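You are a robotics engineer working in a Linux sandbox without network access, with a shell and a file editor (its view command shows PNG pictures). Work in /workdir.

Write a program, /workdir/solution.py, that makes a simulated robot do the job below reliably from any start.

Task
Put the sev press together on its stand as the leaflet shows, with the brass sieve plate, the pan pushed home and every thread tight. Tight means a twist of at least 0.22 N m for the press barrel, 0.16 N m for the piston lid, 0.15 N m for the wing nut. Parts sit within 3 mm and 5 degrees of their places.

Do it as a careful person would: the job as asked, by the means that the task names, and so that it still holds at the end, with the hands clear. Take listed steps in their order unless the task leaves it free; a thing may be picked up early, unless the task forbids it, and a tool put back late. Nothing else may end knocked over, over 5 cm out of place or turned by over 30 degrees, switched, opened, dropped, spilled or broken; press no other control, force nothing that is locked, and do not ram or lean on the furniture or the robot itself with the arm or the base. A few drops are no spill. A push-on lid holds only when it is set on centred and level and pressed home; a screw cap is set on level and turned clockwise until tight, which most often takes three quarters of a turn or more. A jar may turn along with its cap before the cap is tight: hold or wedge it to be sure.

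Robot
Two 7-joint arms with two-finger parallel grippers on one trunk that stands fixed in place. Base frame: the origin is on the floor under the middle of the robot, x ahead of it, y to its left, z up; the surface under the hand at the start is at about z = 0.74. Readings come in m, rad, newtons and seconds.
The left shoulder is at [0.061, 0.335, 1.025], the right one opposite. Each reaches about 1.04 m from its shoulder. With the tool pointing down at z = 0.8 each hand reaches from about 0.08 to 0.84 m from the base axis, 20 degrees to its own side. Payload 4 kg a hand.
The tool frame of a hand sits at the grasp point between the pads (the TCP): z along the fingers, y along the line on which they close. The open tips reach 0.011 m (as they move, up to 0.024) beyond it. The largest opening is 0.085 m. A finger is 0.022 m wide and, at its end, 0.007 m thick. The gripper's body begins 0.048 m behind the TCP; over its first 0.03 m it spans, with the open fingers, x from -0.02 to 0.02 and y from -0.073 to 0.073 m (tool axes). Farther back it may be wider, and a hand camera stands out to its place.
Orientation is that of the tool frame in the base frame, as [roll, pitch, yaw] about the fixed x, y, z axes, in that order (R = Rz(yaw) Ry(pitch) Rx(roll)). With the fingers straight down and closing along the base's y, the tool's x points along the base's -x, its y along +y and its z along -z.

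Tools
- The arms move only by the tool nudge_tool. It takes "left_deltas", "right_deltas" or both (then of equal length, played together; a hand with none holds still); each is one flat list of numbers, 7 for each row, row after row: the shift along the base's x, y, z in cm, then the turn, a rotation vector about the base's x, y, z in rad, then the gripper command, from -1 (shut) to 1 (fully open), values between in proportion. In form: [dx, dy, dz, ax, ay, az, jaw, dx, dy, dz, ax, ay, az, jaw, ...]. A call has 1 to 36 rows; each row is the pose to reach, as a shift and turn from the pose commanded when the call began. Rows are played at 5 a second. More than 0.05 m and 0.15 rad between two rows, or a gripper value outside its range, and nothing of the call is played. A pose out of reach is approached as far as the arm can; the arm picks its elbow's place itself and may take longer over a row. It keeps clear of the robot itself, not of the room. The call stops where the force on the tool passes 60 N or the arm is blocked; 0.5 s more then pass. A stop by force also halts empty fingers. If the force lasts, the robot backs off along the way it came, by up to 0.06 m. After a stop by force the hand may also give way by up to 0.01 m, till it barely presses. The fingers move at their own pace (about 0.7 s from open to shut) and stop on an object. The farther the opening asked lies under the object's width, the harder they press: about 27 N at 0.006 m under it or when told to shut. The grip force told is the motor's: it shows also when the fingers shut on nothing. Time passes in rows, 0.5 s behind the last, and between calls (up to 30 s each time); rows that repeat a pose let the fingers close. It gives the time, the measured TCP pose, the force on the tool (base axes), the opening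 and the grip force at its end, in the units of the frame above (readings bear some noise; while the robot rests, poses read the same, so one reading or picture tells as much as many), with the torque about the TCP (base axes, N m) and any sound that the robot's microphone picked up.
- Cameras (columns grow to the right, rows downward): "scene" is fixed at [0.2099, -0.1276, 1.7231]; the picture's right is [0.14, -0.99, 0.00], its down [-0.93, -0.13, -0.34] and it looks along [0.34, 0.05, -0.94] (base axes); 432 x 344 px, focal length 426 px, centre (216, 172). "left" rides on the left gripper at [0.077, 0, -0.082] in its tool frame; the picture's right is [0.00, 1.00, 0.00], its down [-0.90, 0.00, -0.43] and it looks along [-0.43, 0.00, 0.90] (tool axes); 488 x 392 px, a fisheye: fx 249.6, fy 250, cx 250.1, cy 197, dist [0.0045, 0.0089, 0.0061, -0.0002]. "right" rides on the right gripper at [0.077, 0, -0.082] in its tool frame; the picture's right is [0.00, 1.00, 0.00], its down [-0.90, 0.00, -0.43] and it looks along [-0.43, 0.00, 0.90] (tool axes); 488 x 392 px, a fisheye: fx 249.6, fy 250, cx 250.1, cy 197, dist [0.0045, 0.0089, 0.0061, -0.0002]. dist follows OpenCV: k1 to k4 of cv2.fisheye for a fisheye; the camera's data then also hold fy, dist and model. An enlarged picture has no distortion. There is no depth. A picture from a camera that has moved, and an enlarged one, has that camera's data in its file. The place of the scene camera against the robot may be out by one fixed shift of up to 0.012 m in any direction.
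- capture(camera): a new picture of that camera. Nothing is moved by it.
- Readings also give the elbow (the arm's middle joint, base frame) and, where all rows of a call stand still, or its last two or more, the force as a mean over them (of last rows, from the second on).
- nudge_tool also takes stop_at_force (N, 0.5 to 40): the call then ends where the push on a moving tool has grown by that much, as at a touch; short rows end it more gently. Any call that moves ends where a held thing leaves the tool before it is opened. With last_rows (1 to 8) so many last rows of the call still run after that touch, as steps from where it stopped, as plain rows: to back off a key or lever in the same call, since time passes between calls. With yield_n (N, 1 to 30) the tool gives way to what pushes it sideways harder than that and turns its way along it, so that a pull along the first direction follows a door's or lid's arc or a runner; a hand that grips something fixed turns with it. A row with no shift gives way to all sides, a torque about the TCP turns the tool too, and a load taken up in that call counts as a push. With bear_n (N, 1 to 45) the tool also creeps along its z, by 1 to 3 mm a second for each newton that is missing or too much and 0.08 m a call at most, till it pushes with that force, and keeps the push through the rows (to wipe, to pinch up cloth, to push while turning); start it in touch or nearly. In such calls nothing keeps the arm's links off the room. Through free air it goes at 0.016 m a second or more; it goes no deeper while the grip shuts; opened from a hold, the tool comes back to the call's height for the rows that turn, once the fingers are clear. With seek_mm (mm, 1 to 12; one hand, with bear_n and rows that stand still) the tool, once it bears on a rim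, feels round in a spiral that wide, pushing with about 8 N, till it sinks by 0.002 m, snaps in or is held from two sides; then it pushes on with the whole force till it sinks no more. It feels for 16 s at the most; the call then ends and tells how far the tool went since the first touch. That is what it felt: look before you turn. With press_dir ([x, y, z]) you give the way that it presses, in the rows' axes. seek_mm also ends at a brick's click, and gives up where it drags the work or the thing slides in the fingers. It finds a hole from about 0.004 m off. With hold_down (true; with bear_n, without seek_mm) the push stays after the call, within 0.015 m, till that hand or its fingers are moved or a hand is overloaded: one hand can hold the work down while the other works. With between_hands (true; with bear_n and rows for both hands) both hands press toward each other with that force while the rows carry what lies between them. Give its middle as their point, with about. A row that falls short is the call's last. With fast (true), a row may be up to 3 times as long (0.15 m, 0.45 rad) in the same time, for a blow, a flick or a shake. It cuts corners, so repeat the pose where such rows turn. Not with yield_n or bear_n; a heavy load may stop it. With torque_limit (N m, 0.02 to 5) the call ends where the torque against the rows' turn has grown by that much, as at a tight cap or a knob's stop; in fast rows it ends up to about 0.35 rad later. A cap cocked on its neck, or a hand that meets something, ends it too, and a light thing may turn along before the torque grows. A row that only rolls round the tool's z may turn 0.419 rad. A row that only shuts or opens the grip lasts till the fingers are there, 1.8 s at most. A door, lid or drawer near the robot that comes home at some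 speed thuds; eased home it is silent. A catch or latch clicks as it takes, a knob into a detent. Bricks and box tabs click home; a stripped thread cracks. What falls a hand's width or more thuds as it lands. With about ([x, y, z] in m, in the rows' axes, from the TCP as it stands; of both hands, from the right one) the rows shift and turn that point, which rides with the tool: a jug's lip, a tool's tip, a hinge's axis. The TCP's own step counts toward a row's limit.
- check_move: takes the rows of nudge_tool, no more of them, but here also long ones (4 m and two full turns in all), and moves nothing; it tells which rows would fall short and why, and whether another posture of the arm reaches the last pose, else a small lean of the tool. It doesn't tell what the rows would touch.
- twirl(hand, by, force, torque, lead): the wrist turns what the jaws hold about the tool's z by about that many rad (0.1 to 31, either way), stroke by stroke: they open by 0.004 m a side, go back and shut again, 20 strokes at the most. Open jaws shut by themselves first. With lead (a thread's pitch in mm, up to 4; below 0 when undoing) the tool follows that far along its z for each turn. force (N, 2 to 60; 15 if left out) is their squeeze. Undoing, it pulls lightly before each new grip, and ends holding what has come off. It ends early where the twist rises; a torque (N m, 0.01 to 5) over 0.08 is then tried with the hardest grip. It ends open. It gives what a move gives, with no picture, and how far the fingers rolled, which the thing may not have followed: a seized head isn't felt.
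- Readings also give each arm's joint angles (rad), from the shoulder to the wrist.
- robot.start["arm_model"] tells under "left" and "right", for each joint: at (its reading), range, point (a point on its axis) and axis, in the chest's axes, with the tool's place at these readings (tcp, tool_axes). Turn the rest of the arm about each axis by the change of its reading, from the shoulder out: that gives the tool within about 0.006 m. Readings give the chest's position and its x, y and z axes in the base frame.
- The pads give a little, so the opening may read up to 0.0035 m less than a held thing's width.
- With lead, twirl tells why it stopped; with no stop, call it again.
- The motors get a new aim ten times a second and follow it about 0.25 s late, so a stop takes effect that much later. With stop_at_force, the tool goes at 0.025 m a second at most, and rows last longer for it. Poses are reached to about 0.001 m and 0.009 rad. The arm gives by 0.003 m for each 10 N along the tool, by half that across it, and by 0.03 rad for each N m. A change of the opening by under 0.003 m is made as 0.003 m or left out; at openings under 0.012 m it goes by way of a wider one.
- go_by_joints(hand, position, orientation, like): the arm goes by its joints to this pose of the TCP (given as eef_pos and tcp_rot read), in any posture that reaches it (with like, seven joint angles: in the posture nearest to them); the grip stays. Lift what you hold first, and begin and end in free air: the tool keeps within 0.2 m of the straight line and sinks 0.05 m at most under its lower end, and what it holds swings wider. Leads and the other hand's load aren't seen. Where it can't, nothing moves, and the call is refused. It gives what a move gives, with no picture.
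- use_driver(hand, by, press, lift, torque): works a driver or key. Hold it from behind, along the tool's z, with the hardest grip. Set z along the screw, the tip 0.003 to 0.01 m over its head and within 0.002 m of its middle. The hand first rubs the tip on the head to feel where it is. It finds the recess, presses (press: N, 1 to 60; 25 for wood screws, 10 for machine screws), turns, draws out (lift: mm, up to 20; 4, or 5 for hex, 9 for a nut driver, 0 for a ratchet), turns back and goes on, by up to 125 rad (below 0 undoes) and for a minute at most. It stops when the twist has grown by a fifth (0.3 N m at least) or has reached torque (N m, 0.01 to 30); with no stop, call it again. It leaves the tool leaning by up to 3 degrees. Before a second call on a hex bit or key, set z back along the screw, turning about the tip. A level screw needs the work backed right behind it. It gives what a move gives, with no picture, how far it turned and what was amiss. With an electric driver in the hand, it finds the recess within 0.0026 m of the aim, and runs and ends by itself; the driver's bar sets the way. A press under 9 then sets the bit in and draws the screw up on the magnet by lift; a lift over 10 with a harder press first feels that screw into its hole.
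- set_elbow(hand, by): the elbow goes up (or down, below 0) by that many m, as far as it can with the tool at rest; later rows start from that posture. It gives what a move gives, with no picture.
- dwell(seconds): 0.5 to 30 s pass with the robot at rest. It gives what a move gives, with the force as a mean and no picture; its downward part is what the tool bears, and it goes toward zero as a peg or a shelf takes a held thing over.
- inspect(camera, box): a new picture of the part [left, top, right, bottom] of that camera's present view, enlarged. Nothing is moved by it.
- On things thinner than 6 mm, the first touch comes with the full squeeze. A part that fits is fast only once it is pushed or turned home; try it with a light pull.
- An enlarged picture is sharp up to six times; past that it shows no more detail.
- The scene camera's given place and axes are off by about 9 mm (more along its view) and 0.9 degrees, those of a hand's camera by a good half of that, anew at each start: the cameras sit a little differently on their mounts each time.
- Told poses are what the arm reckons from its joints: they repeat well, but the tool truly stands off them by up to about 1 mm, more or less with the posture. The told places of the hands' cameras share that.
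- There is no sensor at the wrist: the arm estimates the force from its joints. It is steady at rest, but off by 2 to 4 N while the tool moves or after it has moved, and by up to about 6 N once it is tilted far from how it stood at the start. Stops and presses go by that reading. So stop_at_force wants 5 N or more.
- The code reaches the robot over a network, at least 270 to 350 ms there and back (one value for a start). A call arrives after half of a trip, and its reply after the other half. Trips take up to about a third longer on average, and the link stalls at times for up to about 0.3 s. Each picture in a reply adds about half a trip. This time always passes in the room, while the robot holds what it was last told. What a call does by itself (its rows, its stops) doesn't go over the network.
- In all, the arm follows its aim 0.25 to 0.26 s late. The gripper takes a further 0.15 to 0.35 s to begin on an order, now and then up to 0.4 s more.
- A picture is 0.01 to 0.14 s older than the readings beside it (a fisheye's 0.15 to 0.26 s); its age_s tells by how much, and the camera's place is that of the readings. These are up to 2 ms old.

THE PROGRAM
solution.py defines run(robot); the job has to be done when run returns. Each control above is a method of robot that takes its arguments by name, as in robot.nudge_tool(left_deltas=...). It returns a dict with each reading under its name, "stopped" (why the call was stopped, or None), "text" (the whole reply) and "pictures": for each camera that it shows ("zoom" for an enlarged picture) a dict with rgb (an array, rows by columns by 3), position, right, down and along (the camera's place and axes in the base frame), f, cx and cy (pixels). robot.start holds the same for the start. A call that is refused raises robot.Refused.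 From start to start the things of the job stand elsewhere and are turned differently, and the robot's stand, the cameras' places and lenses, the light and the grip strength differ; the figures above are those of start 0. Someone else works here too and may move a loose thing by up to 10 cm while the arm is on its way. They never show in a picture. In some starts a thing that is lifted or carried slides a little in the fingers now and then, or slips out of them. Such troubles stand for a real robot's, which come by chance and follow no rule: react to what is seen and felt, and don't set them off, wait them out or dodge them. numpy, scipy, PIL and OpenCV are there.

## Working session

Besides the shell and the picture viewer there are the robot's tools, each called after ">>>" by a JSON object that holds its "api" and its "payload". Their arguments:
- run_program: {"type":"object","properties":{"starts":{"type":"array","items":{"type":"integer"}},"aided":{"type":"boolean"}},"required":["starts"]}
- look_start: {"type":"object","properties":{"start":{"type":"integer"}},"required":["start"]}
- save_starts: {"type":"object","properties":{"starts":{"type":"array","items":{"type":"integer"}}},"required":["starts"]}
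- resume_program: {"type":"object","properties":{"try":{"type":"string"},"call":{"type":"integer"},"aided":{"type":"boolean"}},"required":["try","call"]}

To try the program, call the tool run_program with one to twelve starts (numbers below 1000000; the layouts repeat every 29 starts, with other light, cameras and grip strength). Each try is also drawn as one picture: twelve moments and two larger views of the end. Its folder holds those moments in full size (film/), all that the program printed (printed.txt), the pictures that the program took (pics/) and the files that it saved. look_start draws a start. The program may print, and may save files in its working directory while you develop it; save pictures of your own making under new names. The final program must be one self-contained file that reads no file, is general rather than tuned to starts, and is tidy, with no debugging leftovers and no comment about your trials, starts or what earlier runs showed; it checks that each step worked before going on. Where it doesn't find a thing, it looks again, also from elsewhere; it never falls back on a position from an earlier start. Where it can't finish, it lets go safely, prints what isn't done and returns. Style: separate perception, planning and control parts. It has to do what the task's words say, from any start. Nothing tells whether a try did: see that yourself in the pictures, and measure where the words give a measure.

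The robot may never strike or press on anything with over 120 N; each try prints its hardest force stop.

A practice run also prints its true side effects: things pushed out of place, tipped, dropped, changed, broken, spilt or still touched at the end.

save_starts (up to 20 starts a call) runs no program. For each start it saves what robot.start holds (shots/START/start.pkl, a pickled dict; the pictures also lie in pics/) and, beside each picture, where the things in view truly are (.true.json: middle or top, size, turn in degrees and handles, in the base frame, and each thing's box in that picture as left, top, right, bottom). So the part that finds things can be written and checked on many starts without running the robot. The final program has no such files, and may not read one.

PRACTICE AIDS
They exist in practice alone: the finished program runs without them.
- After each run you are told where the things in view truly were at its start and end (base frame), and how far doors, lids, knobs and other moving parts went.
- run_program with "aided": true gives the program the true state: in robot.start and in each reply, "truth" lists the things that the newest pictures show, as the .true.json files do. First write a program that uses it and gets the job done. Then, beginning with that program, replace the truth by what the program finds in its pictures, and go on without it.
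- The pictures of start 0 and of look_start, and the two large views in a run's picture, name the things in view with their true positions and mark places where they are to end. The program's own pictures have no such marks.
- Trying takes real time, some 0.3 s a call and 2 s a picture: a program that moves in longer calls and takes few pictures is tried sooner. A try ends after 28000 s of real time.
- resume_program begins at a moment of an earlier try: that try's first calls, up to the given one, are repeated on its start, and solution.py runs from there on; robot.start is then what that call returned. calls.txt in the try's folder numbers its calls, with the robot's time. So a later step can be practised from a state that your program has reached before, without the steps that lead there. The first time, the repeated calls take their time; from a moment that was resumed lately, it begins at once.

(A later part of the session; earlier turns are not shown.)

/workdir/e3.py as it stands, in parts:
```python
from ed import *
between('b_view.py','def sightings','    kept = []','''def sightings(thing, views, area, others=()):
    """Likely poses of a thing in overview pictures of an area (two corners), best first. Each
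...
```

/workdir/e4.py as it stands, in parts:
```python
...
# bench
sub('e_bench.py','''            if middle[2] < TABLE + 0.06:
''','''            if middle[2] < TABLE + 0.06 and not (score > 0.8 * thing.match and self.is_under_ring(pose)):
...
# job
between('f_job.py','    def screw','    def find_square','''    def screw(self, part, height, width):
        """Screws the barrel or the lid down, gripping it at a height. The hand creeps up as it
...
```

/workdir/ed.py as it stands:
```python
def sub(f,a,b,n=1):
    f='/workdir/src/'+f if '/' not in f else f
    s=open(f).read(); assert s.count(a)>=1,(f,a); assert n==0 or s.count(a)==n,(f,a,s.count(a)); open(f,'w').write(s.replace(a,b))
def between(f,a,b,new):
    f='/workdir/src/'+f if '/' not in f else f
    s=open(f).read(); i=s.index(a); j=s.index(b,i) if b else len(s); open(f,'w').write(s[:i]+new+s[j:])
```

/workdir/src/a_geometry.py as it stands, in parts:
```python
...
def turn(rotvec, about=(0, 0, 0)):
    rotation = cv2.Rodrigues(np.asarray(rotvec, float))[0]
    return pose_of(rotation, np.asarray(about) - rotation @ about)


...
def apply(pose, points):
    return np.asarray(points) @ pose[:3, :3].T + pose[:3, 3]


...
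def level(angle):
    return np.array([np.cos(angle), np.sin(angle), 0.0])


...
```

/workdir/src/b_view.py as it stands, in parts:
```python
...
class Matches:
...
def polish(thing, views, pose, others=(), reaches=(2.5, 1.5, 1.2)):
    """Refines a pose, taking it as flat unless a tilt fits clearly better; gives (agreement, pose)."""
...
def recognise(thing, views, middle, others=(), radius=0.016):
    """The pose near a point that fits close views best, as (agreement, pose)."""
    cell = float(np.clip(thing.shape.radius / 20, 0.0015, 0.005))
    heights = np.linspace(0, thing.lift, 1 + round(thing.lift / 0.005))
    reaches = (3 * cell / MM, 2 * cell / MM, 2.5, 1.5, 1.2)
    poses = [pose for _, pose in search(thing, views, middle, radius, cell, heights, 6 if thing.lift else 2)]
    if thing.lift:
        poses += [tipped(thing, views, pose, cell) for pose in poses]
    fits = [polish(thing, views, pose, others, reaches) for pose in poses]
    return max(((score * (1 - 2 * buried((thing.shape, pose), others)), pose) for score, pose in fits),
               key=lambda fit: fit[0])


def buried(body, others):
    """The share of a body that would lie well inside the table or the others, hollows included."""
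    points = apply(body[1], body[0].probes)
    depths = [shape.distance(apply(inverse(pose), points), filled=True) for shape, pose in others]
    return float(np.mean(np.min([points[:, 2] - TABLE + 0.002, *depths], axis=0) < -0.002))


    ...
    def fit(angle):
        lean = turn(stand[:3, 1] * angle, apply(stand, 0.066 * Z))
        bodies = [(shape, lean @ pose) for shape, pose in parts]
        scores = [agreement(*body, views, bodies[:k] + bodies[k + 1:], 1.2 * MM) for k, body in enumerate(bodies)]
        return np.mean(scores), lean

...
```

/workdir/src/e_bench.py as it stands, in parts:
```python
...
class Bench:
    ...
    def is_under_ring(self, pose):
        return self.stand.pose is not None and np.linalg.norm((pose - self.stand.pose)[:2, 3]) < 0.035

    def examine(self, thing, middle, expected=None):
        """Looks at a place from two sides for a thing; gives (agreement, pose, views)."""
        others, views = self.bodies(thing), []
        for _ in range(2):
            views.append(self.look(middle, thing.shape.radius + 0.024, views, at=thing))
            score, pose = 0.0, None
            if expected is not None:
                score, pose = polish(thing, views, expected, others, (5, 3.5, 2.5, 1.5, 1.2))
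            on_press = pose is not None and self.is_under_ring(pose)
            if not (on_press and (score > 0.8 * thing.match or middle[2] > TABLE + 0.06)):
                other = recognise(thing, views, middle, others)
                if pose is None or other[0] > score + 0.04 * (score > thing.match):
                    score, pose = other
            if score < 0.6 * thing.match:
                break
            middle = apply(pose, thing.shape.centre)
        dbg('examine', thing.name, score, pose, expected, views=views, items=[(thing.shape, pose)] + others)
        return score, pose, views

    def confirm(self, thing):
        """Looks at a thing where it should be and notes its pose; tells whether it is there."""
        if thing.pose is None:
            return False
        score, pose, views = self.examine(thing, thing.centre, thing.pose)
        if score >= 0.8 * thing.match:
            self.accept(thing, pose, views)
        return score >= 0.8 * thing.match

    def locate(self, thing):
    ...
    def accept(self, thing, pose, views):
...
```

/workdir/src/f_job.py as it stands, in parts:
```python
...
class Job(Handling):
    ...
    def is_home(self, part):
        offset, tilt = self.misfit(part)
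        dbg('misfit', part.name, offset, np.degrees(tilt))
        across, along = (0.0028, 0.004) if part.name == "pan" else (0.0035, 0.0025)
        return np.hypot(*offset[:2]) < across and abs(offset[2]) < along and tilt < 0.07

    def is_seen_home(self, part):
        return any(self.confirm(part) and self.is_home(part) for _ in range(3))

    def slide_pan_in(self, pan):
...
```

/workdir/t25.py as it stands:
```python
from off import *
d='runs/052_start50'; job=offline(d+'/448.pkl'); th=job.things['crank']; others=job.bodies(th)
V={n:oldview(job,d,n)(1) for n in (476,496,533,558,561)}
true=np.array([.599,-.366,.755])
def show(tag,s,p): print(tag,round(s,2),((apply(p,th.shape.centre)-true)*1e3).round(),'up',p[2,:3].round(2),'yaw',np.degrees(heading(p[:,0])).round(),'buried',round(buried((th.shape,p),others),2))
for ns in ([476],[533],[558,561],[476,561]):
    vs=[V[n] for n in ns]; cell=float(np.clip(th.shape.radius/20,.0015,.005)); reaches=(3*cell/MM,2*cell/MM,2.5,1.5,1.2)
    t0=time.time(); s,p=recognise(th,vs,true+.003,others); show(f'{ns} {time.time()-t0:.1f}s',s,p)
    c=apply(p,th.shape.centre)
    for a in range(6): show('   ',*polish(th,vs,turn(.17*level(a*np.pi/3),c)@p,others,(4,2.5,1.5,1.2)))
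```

```bash
cd /workdir && python - <<'E'
from ed import *
sub('b_view.py','''    fits = [polish(thing, views, pose, others, reaches) for pose in poses]
    return max(((score * (1 - 2 * buried((thing.shape, pose), others)), pose) for score, pose in fits),
               key=lambda fit: fit[0])
''','''    best = best_fit(thing, views, poses, others, reaches)
    if thing.lift and len(views) > 1 and best[0] < 1.1 * thing.match:
        centre = apply(best[1], thing.shape.centre)
        poses = [turn(0.17 * level(k * np.pi / 3), centre) @ best[1] for k in range(6)]
        best = max(best, best_fit(thing, views, poses, others, (4, 2.5, 1.5, 1.2)), key=lambda fit: fit[0])
    return best


def best_fit(thing, views, poses, others, reaches):
    fits = [polish(thing, views, pose, others, reaches) for pose in poses]
    return max(((score * (1 - 2 * buried((thing.shape, pose), others)), pose) for score, pose in fits),
               key=lambda fit: fit[0])
''')
sub('e_bench.py','''            if score < 0.6 * thing.match:
                break
            middle = apply(pose, thing.shape.centre)
''','''            if score < 0.45 * thing.match:
                break
            if score > 0.6 * thing.match:
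                middle = apply(pose, thing.shape.centre)
''')
sub('e_bench.py','''        if score >= 0.8 * thing.match:
            self.accept(thing, pose, views)
        return score >= 0.8 * thing.match
''','''        there = score >= (0.7 if self.is_under_ring(pose) else 0.8) * thing.match
        if there:
            self.accept(thing, pose, views)
        return there
''')
sub('f_job.py','''        return any(self.confirm(part) and self.is_home(part) for _ in range(3))
''','''        expected = part.pose
        for _ in range(3):
            if self.confirm(part) and self.is_home(part):
                return True
            part.pose = expected
        return False
''')
E
python build.py x/dev.py; grep -n "def examine" -A22 src/e_bench.py; cat build.py; python t25.py | grep '^\['
```

```text
2599 lines
153:    def examine(self, thing, middle, expected=None):
154-        """Looks at a place from two sides for a thing; gives (agreement, pose, views)."""
155-        others, views = self.bodies(thing), []
156-        for _ in range(2):
157-            views.append(self.look(middle, thing.shape.radius + 0.024, views, at=thing))
158-            score, pose = 0.0, None
159-            if expected is not None:
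160-                score, pose = polish(thing, views, expected, others, (5, 3.5, 2.5, 1.5, 1.2))
161-            on_press = pose is not None and self.is_under_ring(pose)
162-            if not (on_press and (score > 0.8 * thing.match or middle[2] > TABLE + 0.06)):
163-                other = recognise(thing, views, middle, others)
164-                if pose is None or other[0] > score + 0.04 * (score > thing.match):
165-                    score, pose = other
166-            if score < 0.45 * thing.match:
167-                break
168-            if score > 0.6 * thing.match:
169-                middle = apply(pose, thing.shape.centre)
170-        dbg('examine', thing.name, score, pose, expected, views=views, items=[(thing.shape, pose)] + others)
171-        return score, pose, views
172-
173-    def confirm(self, thing):
174-        """Looks at a thing where it should be and notes its pose; tells whether it is there."""
175-        if thing.pose is None:
import sys,glob,re
src=''.join(open(p).read() for p in sorted(glob.glob('/workdir/src/*.py')))
if len(sys.argv)==1: src=''.join(l for l in src.splitlines(True) if not re.match(r'\s*dbg[.(]',l))
for tail in sys.argv[1:]: src+='\n\n'+open(tail).read()
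open('/workdir/solution.py','w').write(src)
print(len(src.splitlines()),'lines')
[476] 2.2s 0.24 [-0.  5. 13.] up [0.02 0.26 0.97] yaw 19.0 buried 0.0
[533] 2.1s 0.24 [ 3. -5.  4.] up [0.15 0.92 0.35] yaw 31.0 buried 0.0
[558, 561] 4.5s 0.37 [-1. -0. -0.] up [ 0.14  0.99 -0.05] yaw 20.0 buried 0.0
[476, 561] 4.8s 0.38 [-1. -1. -0.] up [ 0.14  0.99 -0.05] yaw 20.0 buried 0.0
```

```bash
cd /workdir && python build.py && awk 'length>120{print FILENAME": "FNR": "length}' solution.py; python -m pyflakes solution.py 2>&1 | head; cat src/a_geometry.py
```

```text
2495 lines
solution.py: 797: 122
solution.py: 2409: 128
solution.py: 2438: 124
python3.13: No module named pyflakes
"""Assembles the sev press: pan, cup, sieve plate, barrel, lid, crank and wing nut on the stand.

The file has five parts: geometry (shapes of the things and the hand), perception (poses from
pictures), planning (reach, clearance, grasps), control (arm moves) and the job itself.
Poses are 4 x 4 matrices in the base frame. Shapes are written in mm; all else is in m.
"""
import functools
import itertools
import math
import re
from dataclasses import dataclass

import cv2
import numpy as np
from scipy.spatial.transform import Rotation

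# ======================================================================================
# Geometry
# ======================================================================================

MM = 0.001
X, Y, Z = np.eye(3)
TABLE = 0.74
WIDEST = 0.085
MOUNT = np.array([[0, -0.90254, -0.43061, 0.077], [1, 0, 0, 0], [0, -0.43061, 0.90254, -0.082], [0, 0, 0, 1]])
DOWN = np.diag([-1.0, 1.0, -1.0, 1.0])
BRASS, STEEL, GREEN, RED, WOOD, BLACK, PAPER = range(7)


def unit(v):
    v = np.asarray(v, float)
    return v / np.maximum(np.linalg.norm(v, axis=-1, keepdims=True), 1e-12)


def wrap(angle, period=2 * np.pi):
    return (angle + period / 2) % period - period / 2


def pose_of(rotation=None, position=(0, 0, 0)):
    pose = np.eye(4)
    if rotation is not None:
        pose[:3, :3] = rotation
    pose[:3, 3] = position
    return pose


def shift(x=0.0, y=0.0, z=0.0):
    return pose_of(position=(x, y, z))


def turn(rotvec, about=(0, 0, 0)):
    rotation = cv2.Rodrigues(np.asarray(rotvec, float))[0]
    return pose_of(rotation, np.asarray(about) - rotation @ about)


def inverse(pose):
    return pose_of(pose[:3, :3].T, -pose[:3, :3].T @ pose[:3, 3])


def apply(pose, points):
    return np.asarray(points) @ pose[:3, :3].T + pose[:3, 3]


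def rotvec_between(start, end):
    """The turn, about base axes, that takes one pose's axes to the other's."""
    return Rotation.from_matrix(end[:3, :3] @ start[:3, :3].T).as_rotvec()


def swing(a, b):
    """The shortest turn that takes direction a to direction b."""
    normal = np.cross(a, b)
    return unit(normal) * angle_between(a, b)


def angle_between(a, b):
    return float(np.arctan2(np.linalg.norm(np.cross(a, b)), np.dot(a, b)))


def heading(vector):
    return float(np.arctan2(vector[1], vector[0]))


def level(angle):
    return np.array([np.cos(angle), np.sin(angle), 0.0])


def circle(radius, centre=(0, 0), sides=None):
    angles = np.linspace(0, 2 * np.pi, sides or (36 if radius > 12 else 20), endpoint=False)
    return np.column_stack([np.cos(angles), np.sin(angles)]) * radius + centre


def rectangle(x, y, corner=0.0):
    centres = [(x[1] - corner, y[1] - corner), (x[0] + corner, y[1] - corner),
               (x[0] + corner, y[0] + corner), (x[1] - corner, y[0] + corner)]
    arc = np.linspace(0, np.pi / 2, 5) if corner else [0.0]
    return np.array([centre + corner * level(k * np.pi / 2 + a)[:2]
                     for k, centre in enumerate(centres) for a in arc])


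class Prism:
    """A convex outline (counter-clockwise, mm) drawn out along z, with an optional hole."""

    def __init__(self, outline, z, material, hole=None, rounding=0.4, frame=None):
        self.outline = np.asarray(outline, float) * MM
        self.hole = None if hole is None else np.asarray(hole, float) * MM
        self.z = np.asarray(z, float) * MM
        self.material = material
        self.rounding = rounding * MM
        self.frame = np.eye(4) if frame is None else frame
        caps = np.array([[0, 0, -1, -self.z[0]], [0, 0, 1, self.z[1]]])
        self.planes = self._placed(np.vstack([self._sides(self.outline), caps]))
        self.hole_planes = None if hole is None else self._placed(self._sides(self.hole))
        self.corners = apply(self.frame, [[*p, z] for z in self.z for p in self.outline])

    @staticmethod
    def _sides(outline):
        along = unit(np.roll(outline, -1, axis=0) - outline)
        normals = np.column_stack([along[:, 1], -along[:, 0], np.zeros(len(along))])
        return np.column_stack([normals, np.sum(normals[:, :2] * outline, axis=1)])

    def _placed(self, planes):
        normals = planes[:, :3] @ self.frame[:3, :3].T
        return np.column_stack([normals, planes[:, 3] + normals @ self.frame[:3, 3]])

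    def distance(self, points, filled=False):
        """A lower bound of each point's distance from the body; negative inside."""
        gap = (points @ self.planes[:, :3].T - self.planes[:, 3]).max(axis=1)
        if self.hole is None or filled:
            return gap
        inner = (points @ self.hole_planes[:, :3].T - self.hole_planes[:, 3]).max(axis=1)
        return np.maximum(gap, -inner)

    def entry(self, eye, rays):
        """How far each ray from the eye runs before it meets the body (inf for a miss)."""
        near, far = self._span(self.planes, eye, rays)
        if self.hole is not None:
            hole_near, hole_far = self._span(self.hole_planes, eye, rays)
            near = np.where((hole_near <= near) & (near < hole_far), hole_far, near)
        return np.where((near < far) & (far > 0), near, np.inf)

    @staticmethod
    def _span(planes, eye, rays):
        rate = rays @ planes[:, :3].T + 1e-12
        reach = (planes[:, 3] - planes[:, :3] @ eye) / rate
        return (np.where(rate < 0, reach, -np.inf).max(axis=1),
                np.where(rate > 0, reach, np.inf).min(axis=1))

    def edges(self, step):
        """Samples along all edges: point, tangent and the normals of the two faces."""
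        rows = []
        heights = self.z[0] + self._spread(self.z[1] - self.z[0], step)
        for outline, sign in ((self.outline, 1), (self.hole, -1)):
            if outline is None:
                continue
            normals = sign * self._sides(outline)[:, :3]
            legs = np.roll(outline, -1, axis=0) - outline
            ends = np.cumsum(np.linalg.norm(legs, axis=1))
            for run in self._spread(ends[-1], step):
                k = np.searchsorted(ends, run)
                along = unit(legs[k])
                point = outline[k] + legs[k] - (ends[k] - run) * along
                rows += [[*point, z, *along, 0, *normals[k], *cap]
                         for z, cap in zip(self.z, (-Z, Z))]
            if sign > 0:
                rows += [[*point, z, *Z, *normals[k], *normals[k - 1]]
                         for k, point in enumerate(outline) for z in heights]
        rows = np.array(rows).reshape(-1, 4, 3) @ self.frame[:3, :3].T
        rows[:, 0] += self.frame[:3, 3]
        return rows

    @staticmethod
    def _spread(length, step):
        count = int(length / step + 1.0137)
        return (np.arange(count) + 0.5) * length / count


def box(x, y, z, material, **options):
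    return Prism(rectangle(sorted(x), sorted(y)), z, material, **options)


def tube(radius, z, material, bore=0.0, centre=(0, 0), **options):
    hole = circle(bore, centre) if bore else None
    return Prism(circle(radius, centre), z, material, hole, **options)


@dataclass
class Edges:
    """Edge samples of a shape that one eye can see, in the shape's frame."""
    points: np.ndarray
    across: np.ndarray
    material: np.ndarray
    outline: np.ndarray
    contour: np.ndarray
    index: np.ndarray

    def take(self, chosen):
        return Edges(*(values[chosen] for values in vars(self).values()))


class Shape:
    """A rigid union of prisms."""

    def __init__(self, prisms, step=2.0):
        self.prisms = prisms
        self.step = step * MM
        samples, owners = [], []
        for k, prism in enumerate(prisms):
            rows = prism.edges(self.step)
            buried = np.zeros(len(rows), bool)
            for other in prisms[:k] + prisms[k + 1:]:
                for a, b in ((1, -1), (-1, 1)):
                    probe = rows[:, 0] + 0.15 * MM * (a * rows[:, 2] + b * rows[:, 3])
                    buried |= other.distance(probe) < 0
            samples.append(rows[~buried])
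            owners += [k] * len(samples[-1])
        self.points, self.tangents, self.face_a, self.face_b = np.vstack(samples).transpose(1, 0, 2)
        self.material = np.array([prism.material for prism in prisms])[owners]
        self.rounding = np.array([prism.rounding for prism in prisms])[owners, None]
        self.corners = np.vstack([prism.corners for prism in prisms])
        self.low, self.high = self.corners.min(axis=0), self.corners.max(axis=0)
        self.centre = (self.low + self.high) / 2
        self.radius = np.linalg.norm(self.corners - self.centre, axis=1).max()
        spaced = np.unique(np.round(self.points / (4 * MM)), axis=0, return_index=True)[1]
        self.probes = np.vstack([self.points[spaced], self.corners])

    def distance(self, points, filled=False):
        return np.min([prism.distance(points, filled) for prism in self.prisms], axis=0)

    def entry(self, eye, rays):
        return np.min([prism.entry(eye, rays) for prism in self.prisms], axis=0)

    def lowest(self, pose):
        return float((self.corners @ pose[2, :3]).min() + pose[2, 3])

    def seen_from(self, eye, every=1):
        """The edges that face the eye and that the shape itself does not hide."""
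        rays = self.points - eye
        front_a = np.sum(rays * self.face_a, axis=1) < 0
        front_b = np.sum(rays * self.face_b, axis=1) < 0
        bend = np.sum(self.face_a * self.face_b, axis=1)
        index = np.flatnonzero((front_a != front_b) | (front_a & front_b & (bend < 0.7)))[::every]
        contour = (front_a != front_b)[index]
        outward = self.face_a[index] + self.face_b[index]
        across = unit(np.cross(self.tangents[index], rays[index]))
        across *= np.where(np.sum(across * outward, axis=1) < 0, -1, 1)[:, None]
        bulge = np.where(contour[:, None], across, unit(outward))
        points = self.points[index] + self.rounding[index] * (bulge - outward / (1 + bend[index, None]))
        probes = self.points[index] + 0.25 * MM * bulge - eye
        depth = np.linalg.norm(probes, axis=1)
        hit = self.entry(eye, probes / depth[:, None])
        edges = Edges(points, across, self.material[index], contour & np.isinf(hit), contour, index)
        return edges.take(hit > depth - 0.3 * MM)


def gap_between(body, other, limit):
    """The distance between two (shape, pose) bodies, or limit if it is at least that."""
    relative = inverse(other[1]) @ body[1]
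    apart = np.linalg.norm(apply(relative, body[0].centre) - other[0].centre)
    if apart > body[0].radius + other[0].radius + limit:
        return limit
    for moved, fixed, pose in ((body[0], other[0], relative), (other[0], body[0], inverse(relative))):
        points = apply(pose, moved.probes)
        near = np.all((points > fixed.low - limit) & (points < fixed.high + limit), axis=1)
        if near.any():
            limit = min(limit, float(fixed.distance(points[near]).min()))
    return limit
```

```bash
cd /workdir && sed -n '/^def buried/,$p' src/b_view.py
```

```text
def buried(body, others):
    """The share of a body that would lie well inside the table or the others, hollows included."""
    points = apply(body[1], body[0].probes)
    depths = [shape.distance(apply(inverse(pose), points), filled=True) for shape, pose in others]
    return float(np.mean(np.min([points[:, 2] - TABLE + 0.002, *depths], axis=0) < -0.002))


def knurl_balance(pose, views):
    """How much more ribbed the barrel's upper half is than its lower half, as a logarithm."""
    ribbing = np.full(2, 1e-4)
    for view in views:
        angles = heading(apply(inverse(pose), view.eye)) + np.linspace(-1, 1, 100)
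        ring = 25 * np.array([level(angle) for angle in angles])
        for k, low in enumerate((23, 42)):
            points = apply(pose, (ring + np.linspace(low, low + 10, 12)[:, None, None] * Z) * MM)
            line = np.log(sample(view.rgb[..., 1], view.project(points)).mean(axis=0) + 0.05)
            ribs = line - np.convolve(np.pad(line, 4, mode="edge"), np.ones(9) / 9, "valid")
            ribbing[k] += np.median(np.abs(ribs))
    return float(np.log(ribbing[1] / ribbing[0]))


def find_leaflet(shape, views):
    """The pose of the leaflet, which stands at the back of the table and faces the robot."""
    poses = [shift(x, y, TABLE) @ turn(Z * yaw) for x in np.arange(0.7, 1.0, 0.06)
             for y in np.arange(-0.18, 0.2, 0.06) for yaw in np.linspace(-0.2, 0.2, 9)]
    best = best_places(shape, poses, views, grid(0.031, 0.006, [0]), 0.006)[:4]
    fits = [refine(shape, pose, views, (15, 10, 6, 4), spread=RESTING) for _, pose in best]
    return max(((agreement(shape, pose, views, width=0.003), pose) for pose in fits), key=lambda fit: fit[0])


def front_edge(views):
    """Where the table ends toward the robot: at the farthest line that runs right across the overviews."""
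    places, found = np.arange(0.15, 0.47, 0.003), []
    for view in views:
        pixels = view.project(np.array([[(x, view.eye[1] + y, TABLE) for x in places]
                                        for y in np.linspace(-0.12, 0.12, 25)]))
        lines = np.median(sample(view.ridges(1.0).max(axis=0), pixels) * view.inside(pixels), axis=0)
        found.append(places[lines > 0.3].max(initial=places[0]))
    return float(np.median(found))


def fit_camera(stand, views, middle, camera, pads):
    """Fits a camera's offset and the stand's pose to views of the stand; gives (agreement, pose)."""
    camera.offset = np.eye(4)
    pose = search(stand, views, middle, 0.025, 0.007, [0], 1)[0][1]
    for reaches, tilt in (((16, 12, 9, 6, 4, 3), 0.01), ((2, 1.5, 1, 1), 0.005)):
        pose = refine(stand.shape, pose, views, reaches, spread=(0.01, 0.01, 0.001, tilt, tilt, 0.2),
                      cameras=[camera], anchors=pads)
    return agreement(stand.shape, pose, views), pose


def settled(shape, pose, supports):
    """The pose moved up or down onto the table or a support, if it is within 3 mm of resting."""
    points = apply(pose, shape.probes)
    ground = np.full(len(points), TABLE)
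    for support, place in supports:
        local = apply(inverse(place), points)
        for prism in support.prisms:
            over = prism.distance(local * [1, 1, 0] + (prism.z[1] - 2 * MM) * Z) < -1.5 * MM
            ground[over] = np.maximum(ground[over], place[2, 3] + prism.z[1])
    gap = (points[:, 2] - ground).min()
    return shift(z=-gap) @ pose if abs(gap) < 0.003 else pose


def overlaps(body, others):
    """Whether a body takes up much the same place as one of the others."""
    points = apply(body[1], body[0].probes)
    return any(np.mean(shape.distance(apply(inverse(pose), points), filled=True) < 0.005) > 0.5
               for shape, pose in others)


def share_in_sight(body, view, others):
    shape, pose = body
    edges = shape.seen_from(apply(inverse(pose), view.eye), 3)
    return view.sees(apply(pose, edges.points), others).mean()


def held_pose(shape, expected, view, others):
    """The pose of a thing between the fingers, as (agreement, pose); unless the view shows
    clearly otherwise, it is taken to lie near the expected one."""
    axes = view.tool[:3, :3]
    near = refine(shape, expected, [view], (3, 2, 1.5, 1, 1), others, (0.001, 0.0005, 0.001, 0.01, 0.03, 0.02), axes)
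    far = refine(shape, expected, [view], (8, 5, 3, 2, 1.5, 1), others, (0.005, 0.001, 0.005, 0.02, 0.2, 0.05), axes)
    near, far = ((agreement(shape, pose, [view], others), pose) for pose in (near, far))
    return far if far[0] > 1.2 * near[0] else near


def square_turn(lid, views):
    """The turn about the lid's axis that brings its model's square onto the real one: that in
    which brightness changes most evenly across the square's upper and lower edges."""
    along, across = np.meshgrid(np.linspace(-3.2, 3.2, 17), np.linspace(2.7, 4.9, 12))
    angles = np.radians(np.arange(360))
    scores = np.zeros(len(angles))
    for view, height in itertools.product(views, (58, 67.4)):
        light = np.log(cv2.GaussianBlur(view.rgb[..., 1], (0, 0), 1.0) + 0.2)
        strip = np.stack([across, along, np.full_like(along, height)], axis=-1) * MM
        for k, angle in enumerate(angles):
            steps = np.diff(sample(light, view.project(apply(lid @ turn(Z * angle), strip))), axis=0)
            scores[k] += np.sum(np.mean(np.sign(steps) * np.sqrt(np.abs(steps)), axis=1) ** 2)
    return angles[np.argmax(scores.reshape(4, -1).sum(axis=0))]


def press_lean(stand, parts, views):
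    """The turn about the cup's lugs by which the bodies that stand on the cup lean, and how well
    the views agree with it; the parts are given upright."""
    def fit(angle):
        lean = turn(stand[:3, 1] * angle, apply(stand, 0.066 * Z))
        bodies = [(shape, lean @ pose) for shape, pose in parts]
        scores = [agreement(*body, views, bodies[:k] + bodies[k + 1:], 1.2 * MM) for k, body in enumerate(bodies)]
        return np.mean(scores), lean

    return max(map(fit, np.radians(np.arange(-14, 14.1, 0.5))), key=lambda entry: entry[0])


def hidden_share(eye, point, radius, bodies):
    """How much of a level disc round a point the bodies hide from an eye."""
    targets = point + radius * np.array([level(angle) for angle in range(6)])
    hidden = np.zeros(len(targets), bool)
    for shape, pose in bodies:
        start, ends = apply(inverse(pose), eye), apply(inverse(pose), targets)
        hidden |= shape.entry(start, unit(ends - start)) < np.linalg.norm(ends - start, axis=1) - 0.01
    return hidden.mean()
```

```bash
cd /workdir && ls && wc -l src/*.py solution.py && awk 'length>120{print FILENAME":"FNR": "length}' solution.py && cat build.py ed.py
```

```text
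__pycache__
bak_041
bak_044
bak_047
build.py
cal0.pkl
data
dev.py
e1.py
e2.py
e3.py
e4.py
ed.py
lg.py
lib.py
log.txt
lst.py
lst2.py
m1.py
m2.py
m3.py
m4.py
measure.py
mm.py
mont.py
o1.txt
o2.txt
off.py
pics
runs
shots
solution.py
src
st1.py
st2.py
st3.py
st4.py
start0
t1.py
t10.py
t11.py
t12.py
t13.py
t14.py
t15.py
t16.py
t17.py
t18.py
t19.py
t2.py
t20.py
t21.py
t22.py
t23.py
t24.py
t25.py
t3.py
t4.py
t5.py
t6.py
t7.py
t8.py
t9.py
truth.py
v
x
   268 src/a_geometry.py
   177 src/a_things.py
   530 src/b_view.py
   173 src/c_reach.py
   413 src/c_tasks.py
   181 src/d_arm.py
   231 src/e_bench.py
   551 src/f_job.py
  2495 solution.py
  5019 total
solution.py:797: 122
solution.py:2409: 128
solution.py:2438: 124
import sys,glob,re
src=''.join(open(p).read() for p in sorted(glob.glob('/workdir/src/*.py')))
if len(sys.argv)==1: src=''.join(l for l in src.splitlines(True) if not re.match(r'\s*dbg[.(]',l))
for tail in sys.argv[1:]: src+='\n\n'+open(tail).read()
open('/workdir/solution.py','w').write(src)
print(len(src.splitlines()),'lines')
def sub(f,a,b,n=1):
    f='/workdir/src/'+f if '/' not in f else f
    s=open(f).read(); assert s.count(a)>=1,(f,a); assert n==0 or s.count(a)==n,(f,a,s.count(a)); open(f,'w').write(s.replace(a,b))
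def between(f,a,b,new):
    f='/workdir/src/'+f if '/' not in f else f
    s=open(f).read(); i=s.index(a); j=s.index(b,i) if b else len(s); open(f,'w').write(s[:i]+new+s[j:])
```

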